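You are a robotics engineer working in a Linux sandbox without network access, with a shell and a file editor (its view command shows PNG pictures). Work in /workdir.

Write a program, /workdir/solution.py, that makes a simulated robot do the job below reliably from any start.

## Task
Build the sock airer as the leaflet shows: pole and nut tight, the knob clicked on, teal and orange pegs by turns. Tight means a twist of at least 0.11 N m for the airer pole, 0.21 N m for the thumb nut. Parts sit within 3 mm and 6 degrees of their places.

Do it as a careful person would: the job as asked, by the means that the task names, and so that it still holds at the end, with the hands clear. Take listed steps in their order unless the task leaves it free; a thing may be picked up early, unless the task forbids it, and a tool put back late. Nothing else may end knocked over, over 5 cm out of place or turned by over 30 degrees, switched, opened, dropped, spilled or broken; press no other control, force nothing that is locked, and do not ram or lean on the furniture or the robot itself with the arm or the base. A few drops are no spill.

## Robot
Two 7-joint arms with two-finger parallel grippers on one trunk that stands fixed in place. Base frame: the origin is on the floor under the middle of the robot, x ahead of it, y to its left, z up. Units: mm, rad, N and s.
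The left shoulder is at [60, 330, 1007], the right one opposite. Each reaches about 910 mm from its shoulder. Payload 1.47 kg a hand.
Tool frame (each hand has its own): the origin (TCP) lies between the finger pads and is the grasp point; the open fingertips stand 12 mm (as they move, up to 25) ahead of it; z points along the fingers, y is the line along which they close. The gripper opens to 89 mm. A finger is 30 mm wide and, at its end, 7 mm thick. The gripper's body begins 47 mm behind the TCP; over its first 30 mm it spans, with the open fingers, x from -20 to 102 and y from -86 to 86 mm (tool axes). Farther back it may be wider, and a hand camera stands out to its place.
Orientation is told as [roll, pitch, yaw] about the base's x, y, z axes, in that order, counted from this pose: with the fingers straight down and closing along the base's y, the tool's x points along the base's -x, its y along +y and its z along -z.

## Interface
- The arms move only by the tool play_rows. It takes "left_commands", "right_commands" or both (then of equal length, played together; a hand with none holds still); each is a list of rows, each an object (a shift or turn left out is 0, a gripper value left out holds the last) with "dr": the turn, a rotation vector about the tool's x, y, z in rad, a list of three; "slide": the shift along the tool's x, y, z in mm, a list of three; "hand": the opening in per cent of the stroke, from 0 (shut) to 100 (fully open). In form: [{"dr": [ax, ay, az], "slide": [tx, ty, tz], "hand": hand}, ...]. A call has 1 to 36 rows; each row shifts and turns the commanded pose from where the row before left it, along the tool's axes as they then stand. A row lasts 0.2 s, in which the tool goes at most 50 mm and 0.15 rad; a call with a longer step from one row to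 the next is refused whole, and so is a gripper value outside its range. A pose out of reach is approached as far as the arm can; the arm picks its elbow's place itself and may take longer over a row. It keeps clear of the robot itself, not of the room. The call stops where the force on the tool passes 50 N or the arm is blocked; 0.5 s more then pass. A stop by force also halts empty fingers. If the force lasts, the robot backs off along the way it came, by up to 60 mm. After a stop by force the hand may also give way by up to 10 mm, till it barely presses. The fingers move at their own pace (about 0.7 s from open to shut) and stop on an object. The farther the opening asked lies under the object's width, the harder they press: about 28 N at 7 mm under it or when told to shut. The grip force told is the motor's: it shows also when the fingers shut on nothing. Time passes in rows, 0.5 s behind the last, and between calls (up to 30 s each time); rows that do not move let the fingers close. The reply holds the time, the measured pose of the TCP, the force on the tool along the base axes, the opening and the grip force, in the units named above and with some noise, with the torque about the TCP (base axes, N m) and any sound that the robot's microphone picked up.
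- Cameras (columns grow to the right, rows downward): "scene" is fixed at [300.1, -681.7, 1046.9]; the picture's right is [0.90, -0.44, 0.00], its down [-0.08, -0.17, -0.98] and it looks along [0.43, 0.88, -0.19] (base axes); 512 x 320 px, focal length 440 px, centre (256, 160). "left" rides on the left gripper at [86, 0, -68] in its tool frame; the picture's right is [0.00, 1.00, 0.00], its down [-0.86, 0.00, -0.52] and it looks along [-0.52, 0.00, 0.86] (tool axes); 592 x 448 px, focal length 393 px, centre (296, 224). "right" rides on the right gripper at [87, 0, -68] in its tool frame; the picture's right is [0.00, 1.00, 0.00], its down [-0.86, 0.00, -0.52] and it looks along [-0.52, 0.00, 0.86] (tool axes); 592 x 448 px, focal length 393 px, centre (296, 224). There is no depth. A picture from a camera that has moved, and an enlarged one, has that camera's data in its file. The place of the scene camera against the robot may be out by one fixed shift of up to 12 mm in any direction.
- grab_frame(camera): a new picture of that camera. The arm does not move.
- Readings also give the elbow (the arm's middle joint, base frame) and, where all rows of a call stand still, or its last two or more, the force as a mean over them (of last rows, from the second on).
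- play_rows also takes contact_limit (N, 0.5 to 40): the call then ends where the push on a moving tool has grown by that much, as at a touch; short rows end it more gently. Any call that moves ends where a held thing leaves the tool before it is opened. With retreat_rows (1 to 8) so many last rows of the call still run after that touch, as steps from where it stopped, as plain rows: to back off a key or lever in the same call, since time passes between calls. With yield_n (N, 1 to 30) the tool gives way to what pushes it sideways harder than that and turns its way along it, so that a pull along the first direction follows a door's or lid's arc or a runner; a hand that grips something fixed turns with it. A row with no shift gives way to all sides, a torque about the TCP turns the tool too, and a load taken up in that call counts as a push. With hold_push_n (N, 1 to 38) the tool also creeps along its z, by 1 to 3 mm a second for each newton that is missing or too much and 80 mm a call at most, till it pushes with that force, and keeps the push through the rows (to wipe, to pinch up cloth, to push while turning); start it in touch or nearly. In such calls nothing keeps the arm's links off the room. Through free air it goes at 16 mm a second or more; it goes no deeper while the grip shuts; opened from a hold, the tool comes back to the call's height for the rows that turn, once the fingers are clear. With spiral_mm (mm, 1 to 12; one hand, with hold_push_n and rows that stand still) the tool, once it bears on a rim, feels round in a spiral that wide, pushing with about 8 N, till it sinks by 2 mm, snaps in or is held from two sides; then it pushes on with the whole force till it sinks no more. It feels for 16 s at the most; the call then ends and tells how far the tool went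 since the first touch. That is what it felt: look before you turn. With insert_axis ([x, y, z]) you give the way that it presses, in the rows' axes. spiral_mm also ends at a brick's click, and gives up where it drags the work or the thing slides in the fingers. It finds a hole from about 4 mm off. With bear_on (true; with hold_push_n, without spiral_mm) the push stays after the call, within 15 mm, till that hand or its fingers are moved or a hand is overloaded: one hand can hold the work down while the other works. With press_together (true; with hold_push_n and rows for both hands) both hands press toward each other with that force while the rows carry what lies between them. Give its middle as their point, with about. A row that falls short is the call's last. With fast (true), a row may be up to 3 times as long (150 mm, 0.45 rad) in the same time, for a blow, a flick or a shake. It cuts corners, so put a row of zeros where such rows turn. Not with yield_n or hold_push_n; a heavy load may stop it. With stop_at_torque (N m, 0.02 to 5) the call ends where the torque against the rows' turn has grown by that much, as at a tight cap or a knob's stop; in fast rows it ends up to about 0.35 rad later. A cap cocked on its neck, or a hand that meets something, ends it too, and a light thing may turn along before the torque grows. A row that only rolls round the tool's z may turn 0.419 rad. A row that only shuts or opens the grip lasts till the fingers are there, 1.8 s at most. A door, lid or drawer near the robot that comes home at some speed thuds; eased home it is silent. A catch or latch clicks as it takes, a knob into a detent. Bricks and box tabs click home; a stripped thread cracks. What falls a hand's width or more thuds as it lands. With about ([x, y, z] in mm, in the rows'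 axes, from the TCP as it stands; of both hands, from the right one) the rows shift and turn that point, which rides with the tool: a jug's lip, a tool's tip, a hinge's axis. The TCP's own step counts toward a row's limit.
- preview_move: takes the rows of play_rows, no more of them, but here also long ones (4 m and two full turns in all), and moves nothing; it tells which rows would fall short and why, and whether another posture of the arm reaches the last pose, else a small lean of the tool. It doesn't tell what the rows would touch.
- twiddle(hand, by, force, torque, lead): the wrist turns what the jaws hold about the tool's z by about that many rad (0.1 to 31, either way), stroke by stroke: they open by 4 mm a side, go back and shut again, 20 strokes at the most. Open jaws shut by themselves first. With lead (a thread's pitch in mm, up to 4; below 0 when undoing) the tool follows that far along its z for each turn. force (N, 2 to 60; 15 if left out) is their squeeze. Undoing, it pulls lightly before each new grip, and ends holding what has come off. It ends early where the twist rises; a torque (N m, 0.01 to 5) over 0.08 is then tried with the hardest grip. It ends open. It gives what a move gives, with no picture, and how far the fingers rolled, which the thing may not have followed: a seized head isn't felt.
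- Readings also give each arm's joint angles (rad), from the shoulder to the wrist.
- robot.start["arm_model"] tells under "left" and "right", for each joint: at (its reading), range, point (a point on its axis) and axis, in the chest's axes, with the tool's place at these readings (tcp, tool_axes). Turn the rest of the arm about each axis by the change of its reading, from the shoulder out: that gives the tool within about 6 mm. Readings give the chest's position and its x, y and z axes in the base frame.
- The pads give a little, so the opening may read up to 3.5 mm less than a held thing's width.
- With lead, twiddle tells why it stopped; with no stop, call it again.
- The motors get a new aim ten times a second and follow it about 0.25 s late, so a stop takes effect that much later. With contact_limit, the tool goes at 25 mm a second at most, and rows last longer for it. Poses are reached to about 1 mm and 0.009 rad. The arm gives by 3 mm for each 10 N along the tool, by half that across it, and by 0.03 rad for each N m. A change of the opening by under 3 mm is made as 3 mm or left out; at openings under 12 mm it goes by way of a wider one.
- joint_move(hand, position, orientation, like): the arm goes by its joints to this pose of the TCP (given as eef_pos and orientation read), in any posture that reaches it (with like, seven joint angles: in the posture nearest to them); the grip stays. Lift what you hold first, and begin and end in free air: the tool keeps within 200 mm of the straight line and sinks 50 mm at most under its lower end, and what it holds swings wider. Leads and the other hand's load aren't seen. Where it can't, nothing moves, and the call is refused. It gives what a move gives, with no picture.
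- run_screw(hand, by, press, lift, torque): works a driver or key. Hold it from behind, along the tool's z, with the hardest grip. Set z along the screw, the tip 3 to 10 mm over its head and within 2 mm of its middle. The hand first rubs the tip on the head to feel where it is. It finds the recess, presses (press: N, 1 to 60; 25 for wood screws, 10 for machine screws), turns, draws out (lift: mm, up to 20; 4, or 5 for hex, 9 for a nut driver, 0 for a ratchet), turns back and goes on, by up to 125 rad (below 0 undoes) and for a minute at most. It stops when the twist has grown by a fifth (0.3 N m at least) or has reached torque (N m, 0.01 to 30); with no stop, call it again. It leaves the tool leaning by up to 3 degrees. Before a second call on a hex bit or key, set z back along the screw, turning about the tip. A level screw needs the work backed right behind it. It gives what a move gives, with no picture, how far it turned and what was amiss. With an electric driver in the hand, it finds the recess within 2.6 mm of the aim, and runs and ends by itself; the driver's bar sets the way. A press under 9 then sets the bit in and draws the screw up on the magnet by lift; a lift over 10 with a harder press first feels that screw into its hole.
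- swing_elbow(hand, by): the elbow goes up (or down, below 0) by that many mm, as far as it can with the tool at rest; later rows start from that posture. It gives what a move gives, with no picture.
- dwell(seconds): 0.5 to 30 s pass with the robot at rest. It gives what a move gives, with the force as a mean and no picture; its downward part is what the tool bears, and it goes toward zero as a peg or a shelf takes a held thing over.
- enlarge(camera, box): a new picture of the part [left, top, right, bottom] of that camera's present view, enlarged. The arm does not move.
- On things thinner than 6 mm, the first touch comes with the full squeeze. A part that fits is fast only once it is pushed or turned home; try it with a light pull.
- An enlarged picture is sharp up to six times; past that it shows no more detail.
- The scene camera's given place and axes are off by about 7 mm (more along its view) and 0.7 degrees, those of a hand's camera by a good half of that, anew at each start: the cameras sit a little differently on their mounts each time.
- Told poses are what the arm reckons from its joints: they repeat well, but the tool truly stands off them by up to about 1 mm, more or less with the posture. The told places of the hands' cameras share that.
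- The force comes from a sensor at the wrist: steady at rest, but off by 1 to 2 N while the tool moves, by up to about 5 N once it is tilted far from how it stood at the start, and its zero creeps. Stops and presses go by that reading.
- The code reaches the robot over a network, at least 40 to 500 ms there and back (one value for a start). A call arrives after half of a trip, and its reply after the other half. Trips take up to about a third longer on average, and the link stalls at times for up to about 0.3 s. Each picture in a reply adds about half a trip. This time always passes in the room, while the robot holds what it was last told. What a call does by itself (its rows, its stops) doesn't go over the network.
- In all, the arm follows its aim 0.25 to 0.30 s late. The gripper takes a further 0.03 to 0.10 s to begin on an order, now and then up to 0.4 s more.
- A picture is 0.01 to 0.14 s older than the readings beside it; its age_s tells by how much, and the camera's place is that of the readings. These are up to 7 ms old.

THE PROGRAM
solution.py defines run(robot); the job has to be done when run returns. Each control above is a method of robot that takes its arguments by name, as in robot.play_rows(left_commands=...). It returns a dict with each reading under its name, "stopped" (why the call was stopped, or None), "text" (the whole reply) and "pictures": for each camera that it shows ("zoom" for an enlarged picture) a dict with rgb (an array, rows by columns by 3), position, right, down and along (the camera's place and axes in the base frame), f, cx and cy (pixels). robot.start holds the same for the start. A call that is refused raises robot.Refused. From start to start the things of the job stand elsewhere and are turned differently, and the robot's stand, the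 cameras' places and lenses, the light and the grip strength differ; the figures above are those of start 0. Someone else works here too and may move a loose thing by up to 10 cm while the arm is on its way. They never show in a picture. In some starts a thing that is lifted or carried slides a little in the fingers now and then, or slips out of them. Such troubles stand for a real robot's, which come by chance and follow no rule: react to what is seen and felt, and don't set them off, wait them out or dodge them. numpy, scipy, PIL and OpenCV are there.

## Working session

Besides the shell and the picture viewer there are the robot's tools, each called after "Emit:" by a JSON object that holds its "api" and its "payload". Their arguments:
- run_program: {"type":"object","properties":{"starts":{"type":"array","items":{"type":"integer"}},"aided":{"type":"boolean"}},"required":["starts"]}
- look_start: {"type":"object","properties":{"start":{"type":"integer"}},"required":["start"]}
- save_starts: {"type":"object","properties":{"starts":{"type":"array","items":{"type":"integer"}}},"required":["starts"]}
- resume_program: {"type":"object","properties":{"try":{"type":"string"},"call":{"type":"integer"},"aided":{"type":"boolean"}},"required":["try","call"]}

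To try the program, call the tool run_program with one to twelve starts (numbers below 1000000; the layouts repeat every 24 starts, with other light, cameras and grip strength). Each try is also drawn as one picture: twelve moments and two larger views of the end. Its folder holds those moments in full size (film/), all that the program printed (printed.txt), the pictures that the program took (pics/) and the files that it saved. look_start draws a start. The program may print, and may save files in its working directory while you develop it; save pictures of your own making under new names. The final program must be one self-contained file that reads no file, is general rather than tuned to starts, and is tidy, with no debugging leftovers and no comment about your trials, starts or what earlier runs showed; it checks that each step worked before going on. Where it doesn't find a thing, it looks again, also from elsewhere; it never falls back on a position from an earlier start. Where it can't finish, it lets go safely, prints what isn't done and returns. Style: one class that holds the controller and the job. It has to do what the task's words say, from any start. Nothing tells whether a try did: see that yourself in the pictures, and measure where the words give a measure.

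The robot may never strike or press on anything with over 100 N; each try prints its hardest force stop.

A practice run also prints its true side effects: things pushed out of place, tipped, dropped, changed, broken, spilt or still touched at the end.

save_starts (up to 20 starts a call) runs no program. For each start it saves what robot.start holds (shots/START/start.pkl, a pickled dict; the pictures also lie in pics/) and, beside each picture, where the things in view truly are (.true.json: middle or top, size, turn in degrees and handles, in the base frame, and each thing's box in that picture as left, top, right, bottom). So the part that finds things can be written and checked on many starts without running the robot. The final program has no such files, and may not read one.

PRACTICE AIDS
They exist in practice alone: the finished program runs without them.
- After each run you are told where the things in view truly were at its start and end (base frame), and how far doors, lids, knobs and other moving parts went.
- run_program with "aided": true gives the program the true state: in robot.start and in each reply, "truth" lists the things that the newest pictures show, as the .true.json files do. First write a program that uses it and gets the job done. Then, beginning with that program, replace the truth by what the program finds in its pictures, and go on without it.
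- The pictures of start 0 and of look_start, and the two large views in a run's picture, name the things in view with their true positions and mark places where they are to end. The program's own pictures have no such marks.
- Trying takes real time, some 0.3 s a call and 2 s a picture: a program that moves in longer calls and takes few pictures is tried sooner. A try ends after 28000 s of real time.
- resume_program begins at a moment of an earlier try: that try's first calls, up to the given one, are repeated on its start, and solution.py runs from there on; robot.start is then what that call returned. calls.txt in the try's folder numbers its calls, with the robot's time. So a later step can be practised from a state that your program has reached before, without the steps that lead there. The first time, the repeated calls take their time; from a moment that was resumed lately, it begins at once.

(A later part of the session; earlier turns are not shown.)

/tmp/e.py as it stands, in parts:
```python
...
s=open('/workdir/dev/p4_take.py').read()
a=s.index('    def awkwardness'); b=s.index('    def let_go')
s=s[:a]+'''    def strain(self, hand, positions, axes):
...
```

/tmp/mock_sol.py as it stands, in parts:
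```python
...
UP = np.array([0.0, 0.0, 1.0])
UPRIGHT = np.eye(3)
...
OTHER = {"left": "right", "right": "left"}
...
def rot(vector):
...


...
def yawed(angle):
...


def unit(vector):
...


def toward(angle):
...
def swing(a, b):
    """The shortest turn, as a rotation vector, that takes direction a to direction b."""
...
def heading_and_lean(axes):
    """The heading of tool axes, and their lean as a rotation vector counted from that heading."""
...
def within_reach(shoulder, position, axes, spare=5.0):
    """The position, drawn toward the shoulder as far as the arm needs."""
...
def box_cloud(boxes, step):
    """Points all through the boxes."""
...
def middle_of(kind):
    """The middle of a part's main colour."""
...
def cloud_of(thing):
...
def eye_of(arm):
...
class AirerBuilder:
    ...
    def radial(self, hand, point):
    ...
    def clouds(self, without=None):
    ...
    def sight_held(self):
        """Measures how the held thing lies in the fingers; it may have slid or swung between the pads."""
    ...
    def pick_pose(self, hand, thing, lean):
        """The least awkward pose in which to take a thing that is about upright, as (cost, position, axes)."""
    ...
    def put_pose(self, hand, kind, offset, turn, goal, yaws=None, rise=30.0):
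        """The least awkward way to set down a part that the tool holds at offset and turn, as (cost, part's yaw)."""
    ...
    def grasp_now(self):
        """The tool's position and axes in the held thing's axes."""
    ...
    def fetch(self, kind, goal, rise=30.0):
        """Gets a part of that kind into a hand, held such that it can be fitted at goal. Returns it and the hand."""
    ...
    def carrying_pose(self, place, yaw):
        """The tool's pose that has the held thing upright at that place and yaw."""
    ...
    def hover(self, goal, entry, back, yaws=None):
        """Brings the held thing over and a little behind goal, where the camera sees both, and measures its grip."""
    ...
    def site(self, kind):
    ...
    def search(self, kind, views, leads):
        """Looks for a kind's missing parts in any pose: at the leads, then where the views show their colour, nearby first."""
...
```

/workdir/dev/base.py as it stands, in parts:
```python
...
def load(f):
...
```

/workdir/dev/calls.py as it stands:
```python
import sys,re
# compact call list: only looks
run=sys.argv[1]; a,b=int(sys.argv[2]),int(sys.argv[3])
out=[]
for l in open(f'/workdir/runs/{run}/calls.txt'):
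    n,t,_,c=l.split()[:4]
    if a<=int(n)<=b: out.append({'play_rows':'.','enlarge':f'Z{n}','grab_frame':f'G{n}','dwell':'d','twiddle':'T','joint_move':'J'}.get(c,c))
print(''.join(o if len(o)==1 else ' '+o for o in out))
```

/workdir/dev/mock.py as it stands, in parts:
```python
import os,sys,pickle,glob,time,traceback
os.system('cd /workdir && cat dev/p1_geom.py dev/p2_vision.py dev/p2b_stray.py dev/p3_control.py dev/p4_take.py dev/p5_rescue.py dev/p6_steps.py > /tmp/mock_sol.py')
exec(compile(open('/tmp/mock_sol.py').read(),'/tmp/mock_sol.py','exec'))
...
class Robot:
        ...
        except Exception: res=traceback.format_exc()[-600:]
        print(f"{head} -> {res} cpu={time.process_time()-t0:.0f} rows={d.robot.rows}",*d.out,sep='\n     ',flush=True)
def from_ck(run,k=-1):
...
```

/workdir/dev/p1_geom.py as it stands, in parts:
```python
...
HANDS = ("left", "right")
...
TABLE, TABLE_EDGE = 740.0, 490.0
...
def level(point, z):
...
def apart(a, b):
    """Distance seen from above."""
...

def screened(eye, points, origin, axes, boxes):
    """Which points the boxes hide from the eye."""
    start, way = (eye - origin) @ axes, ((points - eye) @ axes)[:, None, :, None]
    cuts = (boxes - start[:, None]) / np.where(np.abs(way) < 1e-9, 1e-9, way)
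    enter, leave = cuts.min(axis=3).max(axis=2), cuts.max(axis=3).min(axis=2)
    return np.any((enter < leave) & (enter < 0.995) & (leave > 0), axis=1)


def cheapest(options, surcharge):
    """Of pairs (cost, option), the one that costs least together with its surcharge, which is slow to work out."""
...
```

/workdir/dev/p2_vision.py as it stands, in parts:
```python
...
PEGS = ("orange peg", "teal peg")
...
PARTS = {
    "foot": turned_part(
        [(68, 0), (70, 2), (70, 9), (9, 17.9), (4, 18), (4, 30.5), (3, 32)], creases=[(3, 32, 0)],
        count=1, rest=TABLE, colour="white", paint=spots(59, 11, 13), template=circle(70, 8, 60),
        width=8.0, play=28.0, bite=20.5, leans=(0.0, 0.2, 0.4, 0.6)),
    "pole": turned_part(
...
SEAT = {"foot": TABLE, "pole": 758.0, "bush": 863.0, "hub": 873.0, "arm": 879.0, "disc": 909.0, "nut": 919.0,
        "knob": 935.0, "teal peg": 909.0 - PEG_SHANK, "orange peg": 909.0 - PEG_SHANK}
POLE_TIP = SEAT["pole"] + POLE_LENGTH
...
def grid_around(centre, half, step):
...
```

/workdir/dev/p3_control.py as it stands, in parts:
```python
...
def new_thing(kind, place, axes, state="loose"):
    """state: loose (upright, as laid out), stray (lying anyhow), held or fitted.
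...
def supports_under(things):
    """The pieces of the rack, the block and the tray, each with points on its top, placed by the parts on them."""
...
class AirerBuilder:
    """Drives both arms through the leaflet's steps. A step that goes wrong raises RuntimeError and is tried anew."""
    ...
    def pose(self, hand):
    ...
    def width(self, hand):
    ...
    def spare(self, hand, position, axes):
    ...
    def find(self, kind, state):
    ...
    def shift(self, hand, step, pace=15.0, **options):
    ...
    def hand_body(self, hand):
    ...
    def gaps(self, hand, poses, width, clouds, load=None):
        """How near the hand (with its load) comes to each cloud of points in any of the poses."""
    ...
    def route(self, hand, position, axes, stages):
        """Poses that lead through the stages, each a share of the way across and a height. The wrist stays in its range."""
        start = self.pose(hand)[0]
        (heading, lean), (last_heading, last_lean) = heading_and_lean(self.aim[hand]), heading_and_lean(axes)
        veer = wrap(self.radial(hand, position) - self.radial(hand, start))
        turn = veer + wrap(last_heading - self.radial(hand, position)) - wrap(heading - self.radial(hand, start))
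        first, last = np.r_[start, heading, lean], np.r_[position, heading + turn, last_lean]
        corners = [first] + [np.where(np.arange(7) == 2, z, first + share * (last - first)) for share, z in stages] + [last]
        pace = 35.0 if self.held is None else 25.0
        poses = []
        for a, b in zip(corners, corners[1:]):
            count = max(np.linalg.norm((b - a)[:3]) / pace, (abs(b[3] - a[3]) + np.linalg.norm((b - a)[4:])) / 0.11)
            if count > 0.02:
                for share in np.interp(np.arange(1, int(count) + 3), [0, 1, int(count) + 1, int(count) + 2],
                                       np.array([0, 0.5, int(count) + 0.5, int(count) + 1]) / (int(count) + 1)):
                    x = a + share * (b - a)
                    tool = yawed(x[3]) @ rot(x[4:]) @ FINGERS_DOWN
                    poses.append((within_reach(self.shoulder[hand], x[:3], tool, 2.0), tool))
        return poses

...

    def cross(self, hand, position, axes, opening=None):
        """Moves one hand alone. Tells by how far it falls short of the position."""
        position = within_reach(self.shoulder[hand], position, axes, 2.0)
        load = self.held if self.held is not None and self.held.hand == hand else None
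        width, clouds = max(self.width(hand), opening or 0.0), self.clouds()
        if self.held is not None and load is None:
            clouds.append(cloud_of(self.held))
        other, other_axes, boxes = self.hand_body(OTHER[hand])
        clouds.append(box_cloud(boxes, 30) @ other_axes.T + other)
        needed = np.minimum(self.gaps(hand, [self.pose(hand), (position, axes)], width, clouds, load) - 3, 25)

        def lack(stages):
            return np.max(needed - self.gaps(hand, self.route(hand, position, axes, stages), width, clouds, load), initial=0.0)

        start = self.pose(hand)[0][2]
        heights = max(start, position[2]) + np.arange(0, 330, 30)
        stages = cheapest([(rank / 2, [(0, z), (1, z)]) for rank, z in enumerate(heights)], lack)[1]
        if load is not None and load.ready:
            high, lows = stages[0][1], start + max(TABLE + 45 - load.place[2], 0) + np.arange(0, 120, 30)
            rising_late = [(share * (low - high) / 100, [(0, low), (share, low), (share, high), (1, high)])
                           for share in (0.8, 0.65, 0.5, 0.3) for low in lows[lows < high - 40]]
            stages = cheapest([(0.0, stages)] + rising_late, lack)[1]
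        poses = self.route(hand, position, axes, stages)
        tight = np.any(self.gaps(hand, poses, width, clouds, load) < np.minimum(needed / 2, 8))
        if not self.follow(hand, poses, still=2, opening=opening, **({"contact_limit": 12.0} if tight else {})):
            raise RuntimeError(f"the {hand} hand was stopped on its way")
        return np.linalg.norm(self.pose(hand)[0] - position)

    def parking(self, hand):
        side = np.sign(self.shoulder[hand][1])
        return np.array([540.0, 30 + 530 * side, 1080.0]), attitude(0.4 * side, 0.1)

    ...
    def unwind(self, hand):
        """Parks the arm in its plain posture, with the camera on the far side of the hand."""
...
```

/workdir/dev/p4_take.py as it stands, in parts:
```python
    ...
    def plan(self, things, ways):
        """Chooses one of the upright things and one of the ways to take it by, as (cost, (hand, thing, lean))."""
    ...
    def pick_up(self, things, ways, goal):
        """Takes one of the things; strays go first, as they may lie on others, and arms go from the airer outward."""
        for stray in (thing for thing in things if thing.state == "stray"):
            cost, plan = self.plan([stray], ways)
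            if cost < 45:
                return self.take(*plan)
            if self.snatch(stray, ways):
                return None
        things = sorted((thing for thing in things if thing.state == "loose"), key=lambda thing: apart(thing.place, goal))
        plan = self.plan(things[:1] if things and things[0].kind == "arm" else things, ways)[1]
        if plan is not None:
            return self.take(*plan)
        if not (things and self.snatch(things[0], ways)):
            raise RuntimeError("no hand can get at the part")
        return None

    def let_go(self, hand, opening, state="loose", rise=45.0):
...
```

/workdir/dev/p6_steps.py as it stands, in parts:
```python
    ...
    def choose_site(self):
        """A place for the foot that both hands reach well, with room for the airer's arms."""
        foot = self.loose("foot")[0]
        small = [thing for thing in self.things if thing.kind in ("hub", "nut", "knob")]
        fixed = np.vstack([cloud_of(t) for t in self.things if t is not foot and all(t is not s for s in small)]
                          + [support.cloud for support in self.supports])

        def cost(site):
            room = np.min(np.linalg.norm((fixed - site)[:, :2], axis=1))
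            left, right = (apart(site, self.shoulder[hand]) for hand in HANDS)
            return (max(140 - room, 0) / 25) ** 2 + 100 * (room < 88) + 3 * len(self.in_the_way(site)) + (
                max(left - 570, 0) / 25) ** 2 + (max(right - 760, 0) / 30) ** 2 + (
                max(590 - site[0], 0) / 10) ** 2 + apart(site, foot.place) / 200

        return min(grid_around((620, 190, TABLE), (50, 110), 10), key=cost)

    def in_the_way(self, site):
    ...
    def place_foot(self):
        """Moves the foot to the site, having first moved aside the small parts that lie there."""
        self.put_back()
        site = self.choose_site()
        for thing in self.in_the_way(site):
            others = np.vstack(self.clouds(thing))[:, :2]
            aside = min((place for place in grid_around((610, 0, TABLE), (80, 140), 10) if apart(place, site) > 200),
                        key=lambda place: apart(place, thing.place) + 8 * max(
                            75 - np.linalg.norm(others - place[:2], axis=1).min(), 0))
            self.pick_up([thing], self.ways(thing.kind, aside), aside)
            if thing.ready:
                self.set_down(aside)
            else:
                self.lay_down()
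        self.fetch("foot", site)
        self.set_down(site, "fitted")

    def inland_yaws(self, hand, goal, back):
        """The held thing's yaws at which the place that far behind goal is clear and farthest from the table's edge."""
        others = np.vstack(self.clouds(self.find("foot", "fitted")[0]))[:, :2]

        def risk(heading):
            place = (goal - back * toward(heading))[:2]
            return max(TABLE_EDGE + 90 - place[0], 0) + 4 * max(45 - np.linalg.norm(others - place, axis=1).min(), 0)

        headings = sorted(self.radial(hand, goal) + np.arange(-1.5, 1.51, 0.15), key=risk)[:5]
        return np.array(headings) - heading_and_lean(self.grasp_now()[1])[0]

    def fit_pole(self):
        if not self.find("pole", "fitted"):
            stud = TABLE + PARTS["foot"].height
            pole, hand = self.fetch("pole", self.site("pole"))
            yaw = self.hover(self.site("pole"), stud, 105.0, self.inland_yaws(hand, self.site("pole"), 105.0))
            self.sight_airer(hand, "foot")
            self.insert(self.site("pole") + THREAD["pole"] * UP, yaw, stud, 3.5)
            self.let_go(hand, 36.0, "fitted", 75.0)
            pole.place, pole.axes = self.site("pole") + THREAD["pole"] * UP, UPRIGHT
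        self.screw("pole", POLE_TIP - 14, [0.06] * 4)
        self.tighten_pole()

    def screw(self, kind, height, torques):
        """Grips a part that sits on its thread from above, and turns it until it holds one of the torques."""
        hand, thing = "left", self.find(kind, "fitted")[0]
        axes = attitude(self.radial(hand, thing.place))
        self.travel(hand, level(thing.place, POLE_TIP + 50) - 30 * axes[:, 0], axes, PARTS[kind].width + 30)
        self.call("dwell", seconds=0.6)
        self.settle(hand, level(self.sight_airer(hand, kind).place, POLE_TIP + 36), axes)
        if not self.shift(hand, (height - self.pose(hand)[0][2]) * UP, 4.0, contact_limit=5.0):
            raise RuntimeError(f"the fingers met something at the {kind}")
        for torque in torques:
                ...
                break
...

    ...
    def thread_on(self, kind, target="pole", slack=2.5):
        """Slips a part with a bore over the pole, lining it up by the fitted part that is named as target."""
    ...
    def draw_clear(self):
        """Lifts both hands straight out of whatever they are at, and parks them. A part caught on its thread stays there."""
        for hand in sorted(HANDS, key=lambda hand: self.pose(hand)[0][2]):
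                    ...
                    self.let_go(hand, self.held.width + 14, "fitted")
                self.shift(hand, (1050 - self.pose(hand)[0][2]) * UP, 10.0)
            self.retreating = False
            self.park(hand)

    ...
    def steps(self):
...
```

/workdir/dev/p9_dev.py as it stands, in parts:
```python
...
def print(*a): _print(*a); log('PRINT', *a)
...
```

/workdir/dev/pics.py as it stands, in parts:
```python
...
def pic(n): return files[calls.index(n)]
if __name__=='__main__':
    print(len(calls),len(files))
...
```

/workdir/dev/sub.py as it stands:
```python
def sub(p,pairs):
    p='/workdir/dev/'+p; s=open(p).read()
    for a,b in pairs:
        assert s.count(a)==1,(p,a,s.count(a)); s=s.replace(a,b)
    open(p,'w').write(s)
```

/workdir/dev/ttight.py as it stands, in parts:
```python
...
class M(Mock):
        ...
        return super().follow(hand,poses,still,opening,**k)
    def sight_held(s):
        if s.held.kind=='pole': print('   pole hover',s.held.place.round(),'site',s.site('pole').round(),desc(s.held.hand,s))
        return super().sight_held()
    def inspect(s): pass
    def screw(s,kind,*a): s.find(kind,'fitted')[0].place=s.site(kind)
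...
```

View /tmp/a.png

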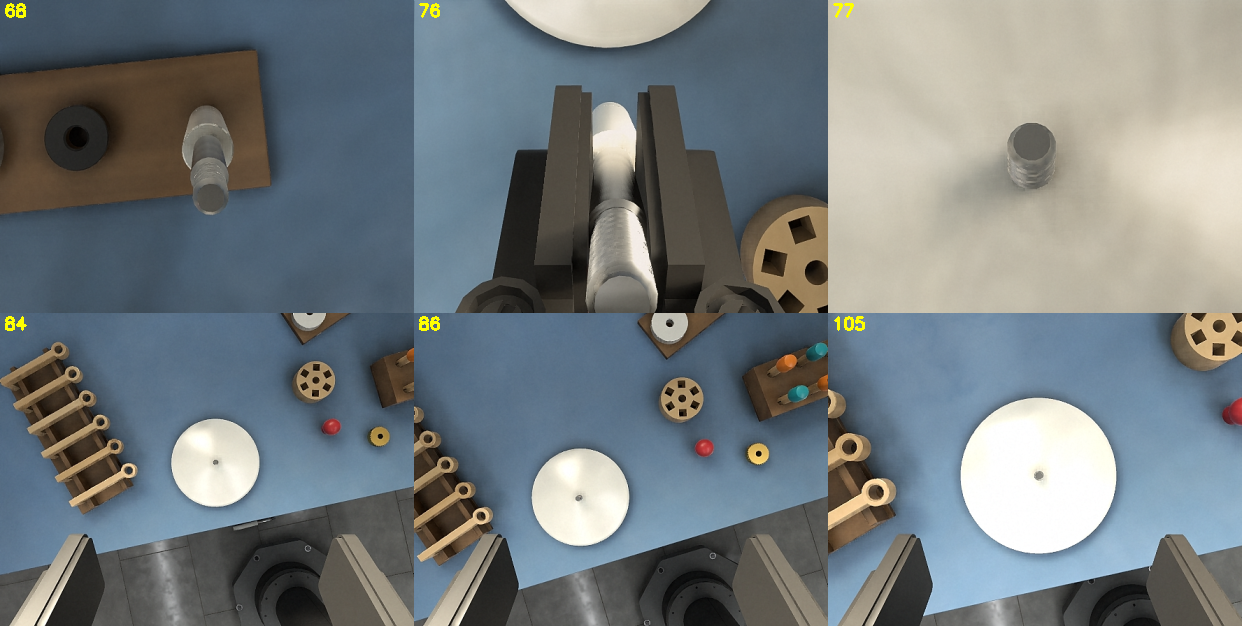

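```bash
cd /workdir && python3 - <<'EOF'
import glob,re,os
for f in sorted(glob.glob('runs/*/log.txt')):
    L=open(f).read().split('\n'); run=f.split('/')[1]
    for i,l in enumerate(L):
        if 'PRINT' in l and 'slipped' in l:
            if any(x.startswith('DROP ') for x in L[max(0,i-8):i]): continue
            prev=[x for x in L[max(0,i-14):i] if x.startswith('#')]
            m=re.search(r'p=\[(.*?)\]',prev[-1]); h=[re.search(r'held=\[(.*?)\]',x).group(1) for x in prev if 'held=' in x]
            loc=[re.search(r'sup=(\S+) at \[(.*?)\] tilt=(\d+)',x).groups() for x in L[i:i+400] if ' LOC ' in x and float(re.search(r'sup=([\d.-]+)',x).group(1))>.6][:1]
            print(run,re.search(r'the (\w+( peg)?) slipped',l).group(1),'| before',h and [round(float(v)) for v in h[-1].split()],'| tcp',[round(float(v)) for v in m.group(1).split(',')],re.search(r'play_\d+',prev[-1]) and re.search(r'play_\d+',prev[-1]).group(0),re.search(r'row \d+',prev[-1]) and re.search(r'row \d+',prev[-1]).group(0),'|',loc and re.sub(r'\s+',' ',loc[0][1]))
EOF
grep -l slipped runs/*/printed.txt | wc -l; python3 dev/pics.py 047_start304 3 0.7 283 294 306 315 395 405 406 427 441
```

```text
028_start30 disc | before [] | tcp [839, -30, 806] play_5 row 5 | []
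028_start38 orange peg | before [679, -225, 789] | tcp [541, -1, 1009] play_27 row 19 | []
032_start55 orange peg | before [700, -176, 787] | tcp [558, -4, 1009] play_25 row 18 | 564.8 -6.5 745. 
033_start63 arm | before [593, 176, 880] | tcp [784, 513, 820] play_5 row 5 | 791.6 537.3 746.3
033_start63 disc | before [] | tcp [778, 17, 806] play_5 row 5 | 780. 18.8 747.6
033_start64 teal peg | before [659, -44, 946] | tcp [642, -5, 971] play_27 row 13 | 532.9 -34.2 744.8
033_start81 arm | before [702, 482, 775] | tcp [658, 263, 963] play_20 row 16 | 652.7 313.4 740.8
033_start81 orange peg | before [675, -124, 788] | tcp [654, 27, 1009] play_24 row 14 | []
034_start100 orange peg | before [720, -194, 789] | tcp [552, 26, 1010] play_28 row 20 | 572.4 24.8 743.3
034_start100 orange peg | before [573, 24, 758] | tcp [570, 30, 835] play_7 row 4 | 583.2 2.4 742.4
034_start101 foot | before [714, 162, 747] | tcp [641, 174, 802] play_10 row 7 | []
034_start102 arm | before [786, 578, 776] | tcp [744, 455, 963] play_34 row 22 | 779.3 450.8 744.9
034_start102 arm | before [622, -16, 852] | tcp [584, -70, 989] play_34 row 32 | []
034_start107 foot | before [752, 168, 746] | tcp [649, 156, 806] play_12 row 8 | []
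034_start107 foot | before [694, 163, 748] | tcp [608, 159, 802] play_9 row 7 | []
042_start102 arm | before [786, 577, 775] | tcp [768, 533, 859] play_34 row 6 | []
042_start217 pole | before [536, 128, 780] | tcp [608, 196, 930] play_6 row 6 | 550.4 463.8 746.8
042_start218 arm | before [715, 498, 775] | tcp [683, 418, 991] play_28 row 12 | 710.8 448.8 777.8
042_start242 nut | before [626, -72, 768] | tcp [608, -5, 958] play_25 row 14 | 612.8 -5.1 740.1
044_start240 arm | before [763, 432, 775] | tcp [762, 407, 954] play_34 row 7 | 751.8 381.3 777.9
044_start247 bush | before [790, -40, 776] | tcp [606, 169, 846] play_29 row 16 | 635. 144.7 739.8
044_start247 arm | before [610, 337, 845] | tcp [596, 360, 952] play_14 row 4 | 609.4 334.9 745.3
044_start250 pole | before [486, 242, 782] | tcp [583, 222, 932] play_6 row 6 | []
37
150 150
```

View /tmp/a.png

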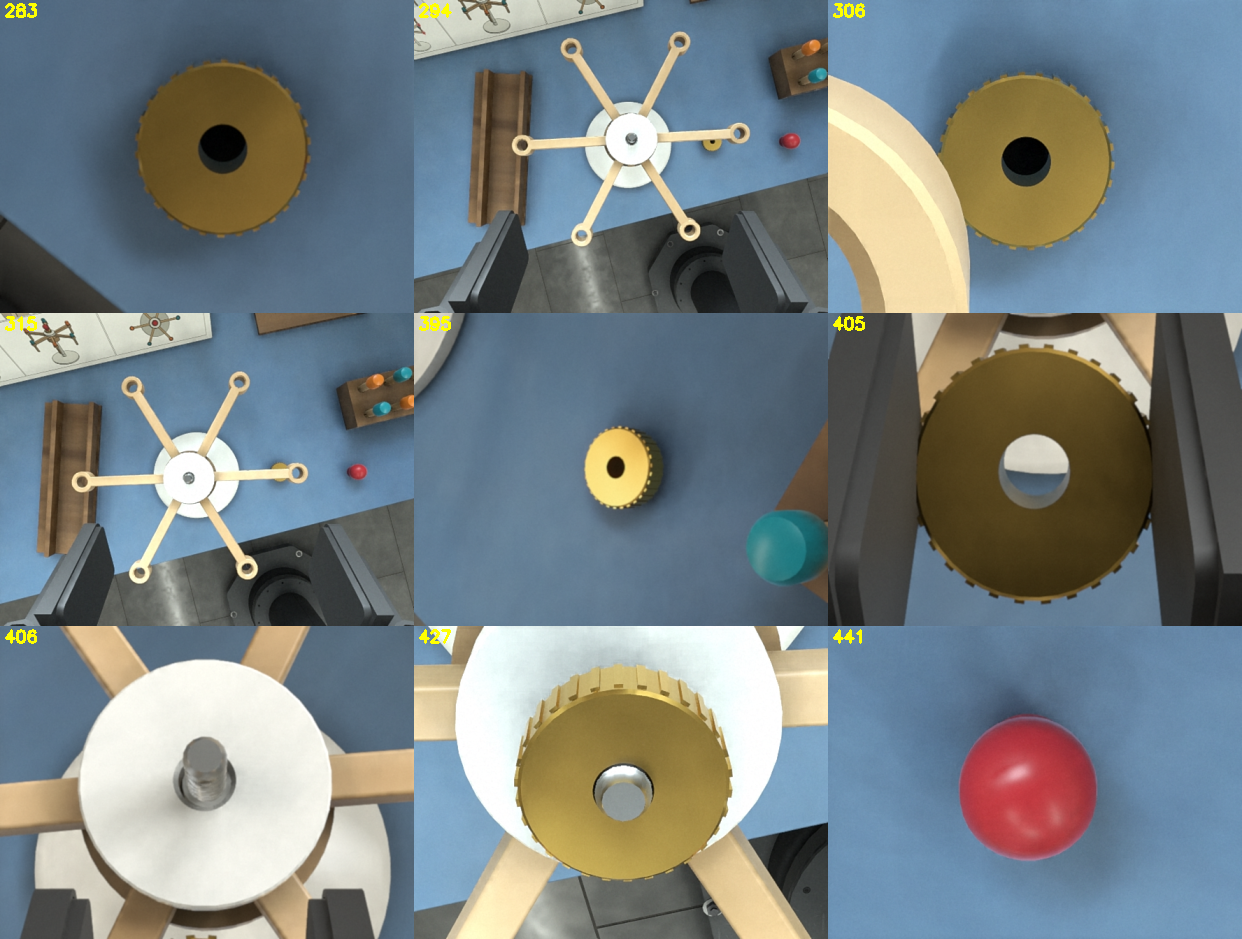

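```bash
cd /workdir && cat > dev/layouts.py <<'EOF'
import sys
sys.argv=sys.argv[:1]
exec(open('/workdir/dev/mock.py').read())
best={}
for d in sorted(glob.glob('/workdir/runs/*')):
    cks=sorted(glob.glob(d+'/ck_*.pkl'),key=lambda f:float(os.path.basename(f).split('_')[1]))
    if not cks: continue
    try: i,st=pickle.load(open(cks[0],'rb'))
    except Exception as e: continue
    if i==1 and len(st['things'])==19 and all(getattr(t,'state','')=='loose' for t in st['things']):
        best[int(d.split('start')[1])%24]=[(t.kind,t.place,t.axes) for t in st['things']]
print(sorted(best)); pickle.dump(best,open('/workdir/dev/layouts.pkl','wb'))
for k,v in sorted(best.items()):
    g=lambda kind:[p[:2].round().astype(int).tolist() for n,p,_ in v if n==kind]
    print(k,*(f'{n}{g(n)[0]}' for n in('foot','hub','nut','knob','pole')))
EOF
python3 dev/layouts.py; python3 dev/calls.py 047_start300 255 335; sed -n '442,452p' runs/047_start304/calls.txt | tr '\n' ';'
```

```text
[0, 1, 2, 3, 4, 5, 6, 7, 8, 9, 10, 11, 12, 13, 14, 15, 16, 17, 18, 19, 20, 21, 22]
0 foot[732, 184] hub[616, -10] nut[578, 88] knob[536, 24] pole[810, -124]
1 foot[712, 174] hub[650, -18] nut[552, 16] knob[588, -78] pole[822, -206]
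2 foot[764, 228] hub[618, 46] nut[626, -72] knob[686, -24] pole[844, -116]
3 foot[716, 206] hub[678, 36] nut[554, 98] knob[590, -162] pole[820, -184]
4 foot[714, 234] hub[660, 46] nut[548, 30] knob[586, -68] pole[818, -192]
5 foot[716, 162] hub[688, 2] nut[540, 108] knob[540, -62] pole[776, -132]
6 foot[730, 236] hub[658, -6] nut[706, 70] knob[528, 24] pole[866, -156]
7 foot[732, 170] hub[666, 16] nut[542, -52] knob[594, -18] pole[638, 394]
8 foot[734, 228] hub[696, -14] nut[696, 76] knob[574, -150] pole[852, -104]
9 foot[716, 234] hub[594, 44] nut[686, 100] knob[694, 12] pole[838, -46]
10 foot[712, 164] hub[678, -20] nut[536, 42] knob[528, -96] pole[806, -126]
11 foot[754, 168] hub[632, -16] nut[522, 108] knob[540, -112] pole[808, -122]
12 foot[718, 214] hub[660, 28] nut[586, -18] knob[680, -58] pole[796, -180]
13 foot[702, 180] hub[622, 20] nut[610, -52] knob[684, -30] pole[804, -176]
14 foot[724, 210] hub[696, 60] nut[612, -24] knob[670, -58] pole[866, -134]
15 foot[744, 176] hub[650, 30] nut[590, 108] knob[682, -72] pole[808, -106]
16 foot[716, 182] hub[634, 24] nut[522, 24] knob[554, -62] pole[840, -130]
17 foot[688, 214] hub[672, 24] nut[574, 82] knob[524, 14] pole[822, -192]
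18 foot[736, 196] hub[668, -46] nut[576, 20] knob[584, -142] pole[878, -70]
19 foot[720, 214] hub[596, 68] nut[698, -64] knob[548, -60] pole[878, -158]
20 foot[740, 206] hub[686, 22] nut[544, 46] knob[526, -28] pole[826, -88]
21 foot[694, 192] hub[632, 28] nut[554, 10] knob[712, -20] pole[826, -176]
22 foot[708, 178] hub[614, 0] nut[538, 22] knob[534, -114] pole[820, -172]
. G256.J. Z260.......d Z269 Z270....... Z278.......d Z287 Z288........d Z298..TTT... G307.. Z310.......... G321. G323. G325.. G328. G330. G332. G334.
442 1314.3 s play_rows;443 1316.0 s play_rows;444 1318.5 s play_rows;445 1319.7 s play_rows;446 1321.4 s play_rows;447 1325.1 s play_rows;448 1326.2 s play_rows;449 1329.8 s play_rows;450 1334.7 s play_rows;451 1338.5 s play_rows;452 1338.7 s grab_frame;
```

```bash
cd /workdir && python3 - <<'EOF'
exec(open('/workdir/dev/sub.py').read())
sub('p1_geom.py',[
("""def screened(eye""",'''def peril(places):
    """A measure of how likely a part is to go over the table's edge if it is lost somewhere on a way through the places."""
    reach = 40 + 0.5 * (places[1:, 2] - TABLE)
    return np.linalg.norm(np.diff(places, axis=0), axis=1) @ np.exp((TABLE_EDGE - places[1:, 0]) / reach) / 100


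def screened(eye'''),
])
sub('p3_control.py',[
('''        """Poses that lead through the stages, each a share of the way across and a height. The wrist stays in its range."""
''','''        """Poses through the stages, each a share of the way across, a detour along x and a height. The wrist stays in range."""
'''),
("""        corners = [first] + [np.where(np.arange(7) == 2, z, first + share * (last - first)) for share, z in stages] + [last]
""","""        corners = [first + share * (last - first) for share, _, _ in stages]
        corners = [first] + [np.r_[at[0] + detour, at[1], z, at[3:]] for at, (_, detour, z) in zip(corners, stages)] + [last]
"""),
("""        def lack(stages):
            return np.max(needed - self.gaps(hand, self.route(hand, position, axes, stages), width, clouds, load), initial=0.0)

        start = self.pose(hand)[0][2]
        heights = max(start, position[2]) + np.arange(0, 330, 30)
        stages = cheapest([(rank / 2, [(0, z), (1, z)]) for rank, z in enumerate(heights)], lack)[1]
        if load is not None and load.ready:
            high, lows = stages[0][1], start + max(TABLE + 45 - load.place[2], 0) + np.arange(0, 120, 30)
            rising_late = [(share * (low - high) / 100, [(0, low), (share, low), (share, high), (1, high)])
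                           for share in (0.8, 0.65, 0.5, 0.3) for low in lows[lows < high - 40]]
            stages = cheapest([(0.0, stages)] + rising_late, lack)[1]
        poses = self.route(hand, position, axes, stages)
""","""        def lack(poses):
            return np.max(needed - self.gaps(hand, poses, width, clouds, load), initial=0.0)

        start = self.pose(hand)[0][2]
        heights = max(start, position[2]) + np.arange(0, 330, 30)
        poses = cheapest([(rank / 2, self.route(hand, position, axes, [(0, 0, z), (1, 0, z)]))
                          for rank, z in enumerate(heights)], lack)[1]
        if load is not None and load.ready and poses:
            high, lows = max(at[2] for at, _ in poses), start + max(TABLE + 45 - load.place[2], 0) + np.arange(0, 120, 30)
            rising_late = [self.route(hand, position, axes, [(0, 0, low), (share, detour, low), (share, detour, high), (1, 0, high)])
                           for share, detour, low in product((0.8, 0.65, 0.5, 0.3, 0.1), (0, 50, 100), lows[lows < high - 40])]
            poses = cheapest([(peril(np.array([load.place] + [at + tool @ load.offset for at, tool in way])), way)
                              for way in [poses] + rising_late], lack)[1]
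"""),
])
sub('p6_steps.py',[
("""                max(left - 570, 0) / 25) ** 2 + (max(right - 760, 0) / 30) ** 2 + (
                max(590 - site[0], 0) / 10) ** 2 + apart(site, foot.place) / 200

        return min(grid_around((620, 190, TABLE), (50, 110), 10), key=cost)
""","""                max(left - 615, 0) / 8) ** 2 + (max(right - 795, 0) / 12) ** 2 + ((690 - site[0]) / 30) ** 2

        return min(grid_around((630, 190, TABLE), (50, 110), 10), key=cost)
"""),
('''"""A place for the foot that both hands reach well, with room for the airer's arms."""''',
 '''"""A place for the foot that both hands reach well, far from the table's edge and with room for the airer's arms."""'''),
("""                        key=lambda place: apart(place, thing.place) + 8 * max(
""","""                        key=lambda place: apart(place, thing.place) + max(620 - place[0], 0) + 8 * max(
"""),
("max(TABLE_EDGE + 90 - place[0], 0)","max(TABLE_EDGE + 150 - place[0], 0)"),
])
EOF
cat > dev/tsite.py <<'EOF'
import sys
args=sys.argv[1:]; sys.argv=sys.argv[:1]
exec(open('/workdir/dev/mock.py').read())
from multiprocessing import Pool
LAY=pickle.load(open('/workdir/dev/layouts.pkl','rb')); LAY[7]=[(k,np.array([866.,-130,748]) if k=='pole' else p,a) for k,p,a in LAY[7]]
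def peril0(places):
    reach = 40 + 0.5 * (places[1:, 2] - TABLE)
    return np.linalg.norm(np.diff(places, axis=0), axis=1) @ np.exp((TABLE_EDGE - places[1:, 0]) / reach) / 100
class M(Mock):
    def follow(s,hand,poses,still=0,opening=None,**k):
        if k.get('contact_limit')==12.: s.notes.append('TIGHT')
        if s.held is not None and s.held.hand==hand and poses:
            if s.held.state=='held' and 'contact_limit' not in k: s.risk[s.held.kind[-3:]]+=peril0(np.array([s.held.place]+[p+a@s.held.offset for p,a in poses]))
        return super().follow(hand,poses,still,opening,**k)
    def take(s,hand,thing,lean):
        c=s.pick_pose(hand,thing,lean)[0]; s.hands+=hand[0]
        if c>15: s.notes.append(f'pick {thing.kind[-4:]}{hand[0]}{lean}:{c:.0f}')
        super().take(hand,thing,lean)
    def insert(s,goal,yaw,entry,slack=1.5):
        h=s.held.hand; sp=s.spare(h,*s.carrying_pose(level(goal,entry+4),yaw)); c=s.put_pose(h,s.held.kind,*s.grasp_now(),goal,[yaw],entry-goal[2]+5)[0]
        if sp<20 or c>20: s.notes.append(f'put {s.held.kind[-4:]}{h[0]} sp{sp:.0f} c{c:.0f}')
        super().insert(goal,yaw,entry,slack)
    def snatch(s,*a): s.notes.append('SNATCH'); return super().snatch(*a)
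    def inspect(s): pass
    def screw(s,kind,*a): s.find(kind,'fitted')[0].place=s.site(kind)
    def tighten_pole(s): pass
    def fit_knob(s): s.thread_on('knob','nut',5.)
    def let_go(s,hand,*a,**k): AirerBuilder.let_go(s,hand,*a,**k)
def one(k):
    d=M(Robot()); d.out=[]; d.notes=[]; d.hands=''; d.risk=Counter(); t=time.process_time()
    for h in HANDS: d.unwind(h)
    d.things=[new_thing(*t) for t in LAY[k]]; d.supports=supports_under(d.things)
    try:
        for name,step in d.steps()[1:]: step()
    except Exception as e: d.notes.append('FAIL '+name+' '+repr(e))
    return f"{k} {d.site('foot')[:2].round().astype(int)} {d.hands} cpu{time.process_time()-t:.0f} {' | '.join(d.notes)}",d.risk
tot=Counter(); ks=[int(a) for a in args] or sorted(LAY)
with Pool(2) as p:
    for o,r in p.imap(one,ks): print(o,flush=True); tot.update(r)
print({k:round(v/len(ks),2) for k,v in tot.items()})
EOF
python3 dev/tsite.py
```

```text
0 [660 180] llrrlllllllrlllrllll cpu35 put arml sp37 c22
1 [660 190] lrrlllllllrrlrlllll cpu33 put arml sp39 c22
2 [660 190] lr cpu2 FAIL screw on the pole RuntimeError("the pole doesn't lie well in the fingers")
3 [660 190] llrrlllllllrrllrllll cpu35 put arml sp39 c22
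4 [660 190] lrrlllllllrlllrlllr cpu29 put arml sp39 c21
5 [660 190] llrrlllllllrllrlllll cpu36 put arml sp39 c21
6 [660 190] llrrlllllllrrlrlllll cpu34 put arml sp39 c22
7 [660 190] lrrlllllllrlllrllll cpu33 put arml sp39 c21
8 [660 190] llrrlllllllrrlrrlllr cpu30 put arml sp39 c22
9 [660 200] llrrlllllllrllrlllll cpu36 put poler sp17 c3 | put arml sp42 c22
10 [660 190] lrrlllllllrlllrrlll cpu29 put arml sp39 c21
11 [660 170] llrrlllllllrllrrllll cpu39 put arml sp35 c22
12 [660 190] lrrlllllllrrlrlllll cpu32 put arml sp39 c22
13 [660 190] lrrlllllllrlllrllll cpu32 put poler sp6 c5 | put arml sp39 c22
14 [660 190] lrrrllllllrrlrrlllr cpu31 put arml sp39 c21
15 [660 190] llrrlllllllrllrlllll cpu37 put arml sp39 c21
16 [660 180] lrrlllllllrllrlllll cpu36 put arml sp37 c22
17 [660 190] llrrlllllllrrlrlllll cpu33 put arml sp39 c21
18 [660 190] lrrlllllllrrlrlllll cpu32 put arml sp39 c22
19 [660 190] lrrlllllllrrllrlllr cpu31 put poler sp6 c5 | put arml sp39 c22
20 [660 200] lrrlllllllrllrlllll cpu37 put poler sp17 c3 | put arml sp42 c22
21 [660 190] lrrlllllllrrllrllll cpu35 put poler sp6 c5 | put arml sp39 c21
22 [660 190] lrrlllllllrllrlrlll cpu38 put arml sp39 c22
{'nut': np.float64(1.96), 'oot': np.float64(0.01), 'ole': np.float64(0.28), 'ush': np.float64(0.66), 'hub': np.float64(1.21), 'arm': np.float64(6.16), 'isc': np.float64(1.02), 'nob': np.float64(1.69), 'peg': np.float64(8.28)}
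```

```bash
cd /workdir && python3 - <<'EOF'
exec(open('/workdir/dev/sub.py').read())
s=open('/workdir/dev/p6_steps.py').read()
a=s.index('    def inland_yaws'); b=s.index('    def fit_pole')
s=s[:a]+'''    def inland_yaw(self, hand, goal, back):
        """A yaw for the held pole at which it hovers, that far behind goal, over a clear place off the table's edge."""
        others = np.vstack(self.clouds(self.find("foot", "fitted")[0]))[:, :2]
        held_at = heading_and_lean(self.grasp_now()[1])[0]

        def cost(heading):
            place = (goal - back * toward(heading))[:2]
            return (self.put_pose(hand, "pole", *self.grasp_now(), goal, [heading - held_at])[0] + (goal[0] - place[0]) / 25
                    + max(45 - np.linalg.norm(others - place, axis=1).min(), 0))

        return min(self.radial(hand, goal) + np.arange(-1.5, 1.51, 0.15), key=cost) - held_at

'''+s[b:]
s=s.replace('self.inland_yaws(hand, self.site("pole"), 105.0))','[self.inland_yaw(hand, self.site("pole"), 105.0)])')
open('/workdir/dev/p6_steps.py','w').write(s)
sub('mock.py',[("os.system('cd /workdir && cat dev/p1_geom.py dev/p2_vision.py dev/p2b_stray.py dev/p3_control.py dev/p4_take.py dev/p5_rescue.py dev/p6_steps.py > /tmp/mock_sol.py')",
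"os.system('cd /workdir/'+os.environ.get('SRC','dev')+' && cat p1_geom.py p2_vision.py p2b_stray.py p3_control.py p4_take.py p5_rescue.py p6_steps.py > /tmp/mock_sol.py')")])
sub('tsite.py',[("    def snatch(s,*a)","    def sight_held(s):\n        if s.held.kind=='pole': s.notes.append(f'hover{s.held.place[:2].round().astype(int)}')\n        return super().sight_held()\n    def snatch(s,*a)"),("c>20","c>23"),("round(v/len(ks),2)","round(float(v)/len(ks),2)")])
EOF
SRC=bak8 python3 dev/tsite.py 2 9 13 16 19 20; python3 dev/tsite.py 2 9 13 16 19 20
```

```text
2 [610 190] lrrlllllllrrrrrrllr cpu23 hover[534 118]
9 [590 260] lrrlllllllrrlrlllll cpu22 hover[592 155]
13 [610 180] lrrrllllllrrrlrllll cpu22 hover[558  89]
16 [610 190] lrrlllllllrrlrlrllr cpu25 hover[573  92]
19 [610 200] lrrlllllllrrllrllrr cpu21 hover[534 127]
20 [630 210] lrrlllllllrrlrlllll cpu24 hover[593 112]
{'oot': 0.04, 'ole': 0.73, 'ush': 1.09, 'hub': 2.06, 'arm': 9.89, 'isc': 1.56, 'nut': 1.92, 'nob': 2.2, 'peg': 14.56}
2 [660 190] lrrlllllllrrlrrlllr cpu33 hover[581 121]
9 [660 200] llrrlllllllrllrlllll cpu39 hover[593 120]
13 [660 190] lrrlllllllrlllrllll cpu34 hover[605 101]
16 [660 180] lrrlllllllrllrlllll cpu38 hover[591 101]
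19 [660 190] lrrlllllllrrllrlllr cpu30 hover[564 148]
20 [660 200] lrrlllllllrllrlllll cpu36 hover[619 103]
{'oot': 0.01, 'ole': 0.48, 'ush': 0.68, 'hub': 1.39, 'arm': 5.98, 'isc': 1.13, 'nut': 1.74, 'nob': 1.55, 'peg': 8.63}
```

```bash
cd /workdir && python3 - <<'EOF'
exec(open('/workdir/dev/sub.py').read())
sub('p6_steps.py',[
("""        others = np.vstack(self.clouds(self.find("foot", "fitted")[0]))[:, :2]
""","""        others = np.vstack(self.clouds(self.find("foot", "fitted")[0]))
"""),
("""            place = (goal - back * toward(heading))[:2]
""","""            place = goal - back * toward(heading) + 20 * UP
"""),
("max(45 - np.linalg.norm(others - place, axis=1).min(), 0))","max(28 - np.linalg.norm(others - place, axis=1).min(), 0))"),
])
EOF
cat > dev/fuzz.py <<'EOF'
import sys
args=sys.argv[1:]; sys.argv=sys.argv[:1]
exec(open('/workdir/dev/mock.py').read())
from multiprocessing import Pool
LAY=pickle.load(open('/workdir/dev/layouts.pkl','rb')); LAY[7]=[(k,np.array([866.,-130,748]) if k=='pole' else p,a) for k,p,a in LAY[7]]
ORDER=['foot','pole','bush','hub','arm','disc','nut','knob','teal peg']
class M(Mock):
    def follow(s,hand,poses,still=0,opening=None,**k):
        if k.get('contact_limit')==12.: s.out.append('TIGHT')
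        return super().follow(hand,poses,still,opening,**k)
    def take(s,hand,thing,lean):
        s.out.append(f'TAKE{hand[0]}{s.pick_pose(hand,thing,lean)[0]:.0f}'); super().take(hand,thing,lean)
def scene(seed,kinds):
    rng=np.random.default_rng(seed); k=rng.choice(sorted(LAY)); kind=rng.choice(kinds)
    d=M(Robot()); d.out=[]
    for h in HANDS: d.unwind(h)
    d.things=[new_thing(*t) for t in LAY[k]]; d.supports=supports_under(d.things); site=d.choose_site()
    for t in d.in_the_way(site): t.place=level((600,-70) if t.kind=='nut' else (540,-130) if t.kind=='knob' else (620,0),740)
    home=[t for t in d.things if t.kind==kind][rng.integers(PARTS[kind].count)]; n=0
    for t in d.things:
        o=ORDER.index(t.kind) if t.kind in ORDER else 9
        if o<ORDER.index(kind) or (t.kind==kind=='arm' and t is not home and rng.random()<.5):
            t.state='fitted'; t.place=level(site,SEAT[t.kind])
            if t.kind=='arm': t.axes=yawed(.3+n*np.pi/3); t.place=t.place+20*t.axes[:,0]; n+=1
    d.things.remove(home) if False else None
    d.things=[t for t in d.things if t is not home and not(t.kind==kind and t.state=='loose')]
    ups={'arm':[unit([-.178,0,1]),unit([1e-3,0,-1]),UPRIGHT[1],-UPRIGHT[1]],'pole':[UPRIGHT[0]],'teal peg':[unit([1,0,.06])],
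         'knob':[unit([1,0,.22]),unit([1,0,.22]),UP],'nut':[UP,unit([1e-3,0,-1]),unit([1,0,1.5])]}.get(kind,[UP,unit([1e-3,0,-1])])
    pts=np.vstack(d.clouds()); pts=pts[pts[:,2]<790]
    while True:
        axes=yawed(rng.uniform(0,7))@rot(swing(ups[rng.integers(len(ups))],UP)); p=home.place+rng.uniform(0,1)*(site-home.place)+rng.normal(size=3)*70
        th=new_thing(kind,p-axes@middle_of(kind),axes,'stray'); th.place[2]-=cloud_of(th)[:,2].min()-TABLE; c=cloud_of(th)
        if p[0]>500 and c[:,0].max()<880 and np.linalg.norm(c[:,None,:2]-pts[::2,:2],axis=2).min()>5: break
    d.things.append(th); return d,th,k
def one(seed):
    d,th,k=scene(seed,KINDS); kind=th.kind; t0=time.process_time()
    head=f'{seed} L{k} {kind} {(th.place+th.axes@middle_of(kind))[:2].round().astype(int)} t{np.degrees(np.arccos(th.axes[2,2])):.0f}'
    goal=d.site(kind) if kind not in PEGS else level(eye_of(d.find('arm','fitted')[seed%6]),SEAT[kind])
    try:
        d.fetch(kind,goal,67 if kind in PEGS else 30); d.hover(goal,POLE_TIP if kind!='pole' else 772,40.); res='ok'
    except RuntimeError as e: res=str(e)
    except Exception: res=traceback.format_exc()[-900:]
    return res=='ok' and 'TIGHT' not in d.out,f"{head} -> {res} cpu={time.process_time()-t0:.0f} "+' '.join(o.split()[0] for o in d.out)
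KINDS=[a for a in args if a in PARTS] or ORDER[1:]+['arm','teal peg','teal peg']
nums=[int(a) for a in args if a.isdigit()]
if __name__=='__main__' and nums:
    ok=0
    with Pool(2) as p:
        for good,o in p.imap(one,range(*nums)):
            ok+=good
            if not good or 'v' in args: print(o,flush=True)
    print('ok',ok,'of',len(range(*nums)))
EOF
timeout 570 python3 dev/fuzz.py knob 0 30
```

```text
1 L10 knob [621  63] t78 -> ok cpu=5 TIGHT GRIP LAY TAKEl0 GRIP
3 L18 knob [605  92] t78 -> ok cpu=4 GRIP LAY TIGHT TAKEl0 GRIP
4 L16 knob [704  59] t0 -> ok cpu=5 TAKEr3 TIGHT GRIP
6 L10 knob [567  81] t78 -> ok cpu=6 TIGHT GRIP LAY TAKEl0 GRIP
12 L14 knob [719 102] t78 -> ok cpu=5 TIGHT GRIP LAY TAKEl0 GRIP
21 L6 knob [740 139] t0 -> ok cpu=15 GRIP TIGHT LAY TIGHT TAKEl0 GRIP
22 L17 knob [680  40] tnan -> ok cpu=4 TAKEr1 TIGHT GRIP
25 L11 knob [589  10] t78 -> ok cpu=6 TIGHT GRIP LAY TAKEl0 GRIP
28 L15 knob [ 802 -166] t78 -> ok cpu=6 GRIP LAY GRIP LAY TIGHT TAKEl0 GRIP
ok 21 of 30/workdir/dev/fuzz.py:37: RuntimeWarning: invalid value encountered in arccos
  head=f'{seed} L{k} {kind} {(th.place+th.axes@middle_of(kind))[:2].round().astype(int)} t{np.degrees(np.arccos(th.axes[2,2])):.0f}'
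```

```bash
cd /workdir && python3 - <<'EOF'
exec(open('/workdir/dev/sub.py').read())
s=open('/workdir/dev/p3_control.py').read()
a=s.index('    def cross(self'); b=s.index('    def parking(self')
s=s[:a]+'''    def surroundings(self, hand, opening=None):
        """A moving hand's width, the clouds that it has to keep clear of, and its load."""
        load = self.held if self.held is not None and self.held.hand == hand else None
        other, axes, boxes = self.hand_body(OTHER[hand])
        clouds = self.clouds() + [box_cloud(boxes, 30) @ axes.T + other]
        return max(self.width(hand), opening or 0.0), clouds if self.held is load else clouds + [cloud_of(self.held)], load

    def sidestep(self, hand, position, axes, around):
        """The level step, mostly none, that takes a hand at that pose out from under what hangs over it."""
        def gaps(step):
            way = [position + step / 2] + [position + step + z * UP for z in range(0, 211, 30)]
            return self.gaps(hand, [(at, axes) for at in way], *around)

        needed = np.minimum(self.gaps(hand, [(position, axes)], *around) - 3, 25)
        if np.all(gaps(0 * UP) >= np.minimum(needed, 10)):
            return 0 * UP
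        steps = [(length / 30, length * toward(k * np.pi / 4)) for length in (25, 50, 80, 120) for k in range(8)]
        return cheapest([(0.0, 0 * UP)] + steps, lambda step: np.max(needed - gaps(step), initial=0.0))[1]

    def cross(self, hand, position, axes, opening=None):
        """Moves one hand alone; a load stays low and off the table's edge while it can. Tells by how far it falls short."""
        position = within_reach(self.shoulder[hand], position, axes, 2.0)
        around, ends = self.surroundings(hand, opening), [self.pose(hand), (position, axes)]
        load, start = around[2], ends[0][0][2]
        needed = np.minimum(self.gaps(hand, ends, *around) - 3, 25)
        out, back = (self.sidestep(hand, *end, around) for end in ends)

        def lack(poses, room=needed):
            return np.max(room - self.gaps(hand, poses, *around), initial=0.0)

        def via(low, high, *stages):
            return self.route(hand, position, axes, [(0, out, start), (0, out, low), *stages, (1, back, high), (1, back, position[2])])

        heights = max(start, position[2]) + np.arange(0, 330, 30)
        poses = cheapest([(rank / 2, via(z, z)) for rank, z in enumerate(heights)], lack)[1]
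        if load is not None and load.ready and poses:
            high, lows = max(at[2] for at, _ in poses), start + max(TABLE + 45 - load.place[2], 0) + np.arange(0, 120, 30)
            rising_late = [via(low, high, (share, (inland, 0), low), (share, (inland, 0), high))
                           for share, inland, low in product((0.8, 0.65, 0.5, 0.3, 0.1), (0, 50, 100), lows[lows < high - 40])]
            poses = cheapest([(peril(np.array([load.place] + [at + tool @ load.offset for at, tool in way])), way)
                              for way in [poses] + rising_late], lack)[1]
        gently = {"contact_limit": 8.0} if lack(poses, np.minimum(needed / 2, 8)) else {}
        if not self.follow(hand, poses, still=2, opening=opening, **gently):
            raise RuntimeError(f"the {hand} hand was stopped on its way")
        return np.linalg.norm(self.pose(hand)[0] - position)

'''+s[b:]
open('/workdir/dev/p3_control.py','w').write(s)
sub('p3_control.py',[
("each a share of the way across, a detour along x and a height. The wrist stays in range.","each a share of the way across, a level detour and a height. The wrist stays in range."),
("np.r_[at[0] + detour, at[1], z, at[3:]]","np.r_[at[:2] + detour[:2], z, at[3:]]"),
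])
sub('p6_steps.py',[
("""                self.shift(hand, (1050 - self.pose(hand)[0][2]) * UP, 10.0)
""","""                self.shift(hand, self.sidestep(hand, *self.pose(hand), self.surroundings(hand)), 10.0)
                self.shift(hand, (1050 - self.pose(hand)[0][2]) * UP, 10.0)
"""),
('"""Lifts both hands straight out of whatever','"""Lifts both hands out of whatever'),
])
sub('p4_take.py',[
("""        plan = self.plan(things[:1] if things and things[0].kind == "arm" else things, ways)[1]
        if plan is not None:
            return self.take(*plan)
        if not (things and self.snatch(things[0], ways)):
            raise RuntimeError("no hand can get at the part")
        return None
""","""        cost, plan = self.plan(things[:1] if things and things[0].kind == "arm" else things, ways)
        if cost > 90 and things and self.snatch(things[0], ways):
            return None
        if plan is None:
            raise RuntimeError("no hand can get at the part")
        return self.take(*plan)
"""),
])
EOF
sed -i 's/==12\./==8./' dev/fuzz.py dev/tsite.py; sed -i 's/np.arccos(th.axes\[2,2\])/np.arccos(np.clip(th.axes[2,2],-1,1))/' dev/fuzz.py
timeout 570 python3 dev/fuzz.py knob 0 30;  timeout 400 python3 dev/fuzz.py nut 0 20
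```

```text
21 L6 knob [740 139] t0 -> ok cpu=16 GRIP TIGHT LAY TAKEl0 GRIP
ok 29 of 30
6 L10 nut [572 168] t180 -> no hand can get at the part cpu=4 
8 L16 nut [634  94] t180 -> no hand can get at the part cpu=5 
ok 18 of 20
```

```bash
cd /workdir && timeout 1700 python3 dev/fuzz.py 100 260 > /tmp/fz.txt 2>&1; cat /tmp/fz.txt
```

```text
129 L12 disc [771 154] t180 -> no hand can get at the part cpu=2 
130 L16 disc [775 173] t180 -> no hand can get at the part cpu=2 
135 L10 knob [848 120] t78 -> no hand can get at the part cpu=1 
165 L13 nut [744 141] t180 -> no hand can get at the part cpu=2 
192 L18 teal peg [836 150] t87 -> no hand can get at the part cpu=1 
220 L18 teal peg [792 174] t87 -> no hand can get at the part cpu=2 
243 L20 nut [710 288] t34 -> no hand can get at the part cpu=4 
ok 153 of 160
```

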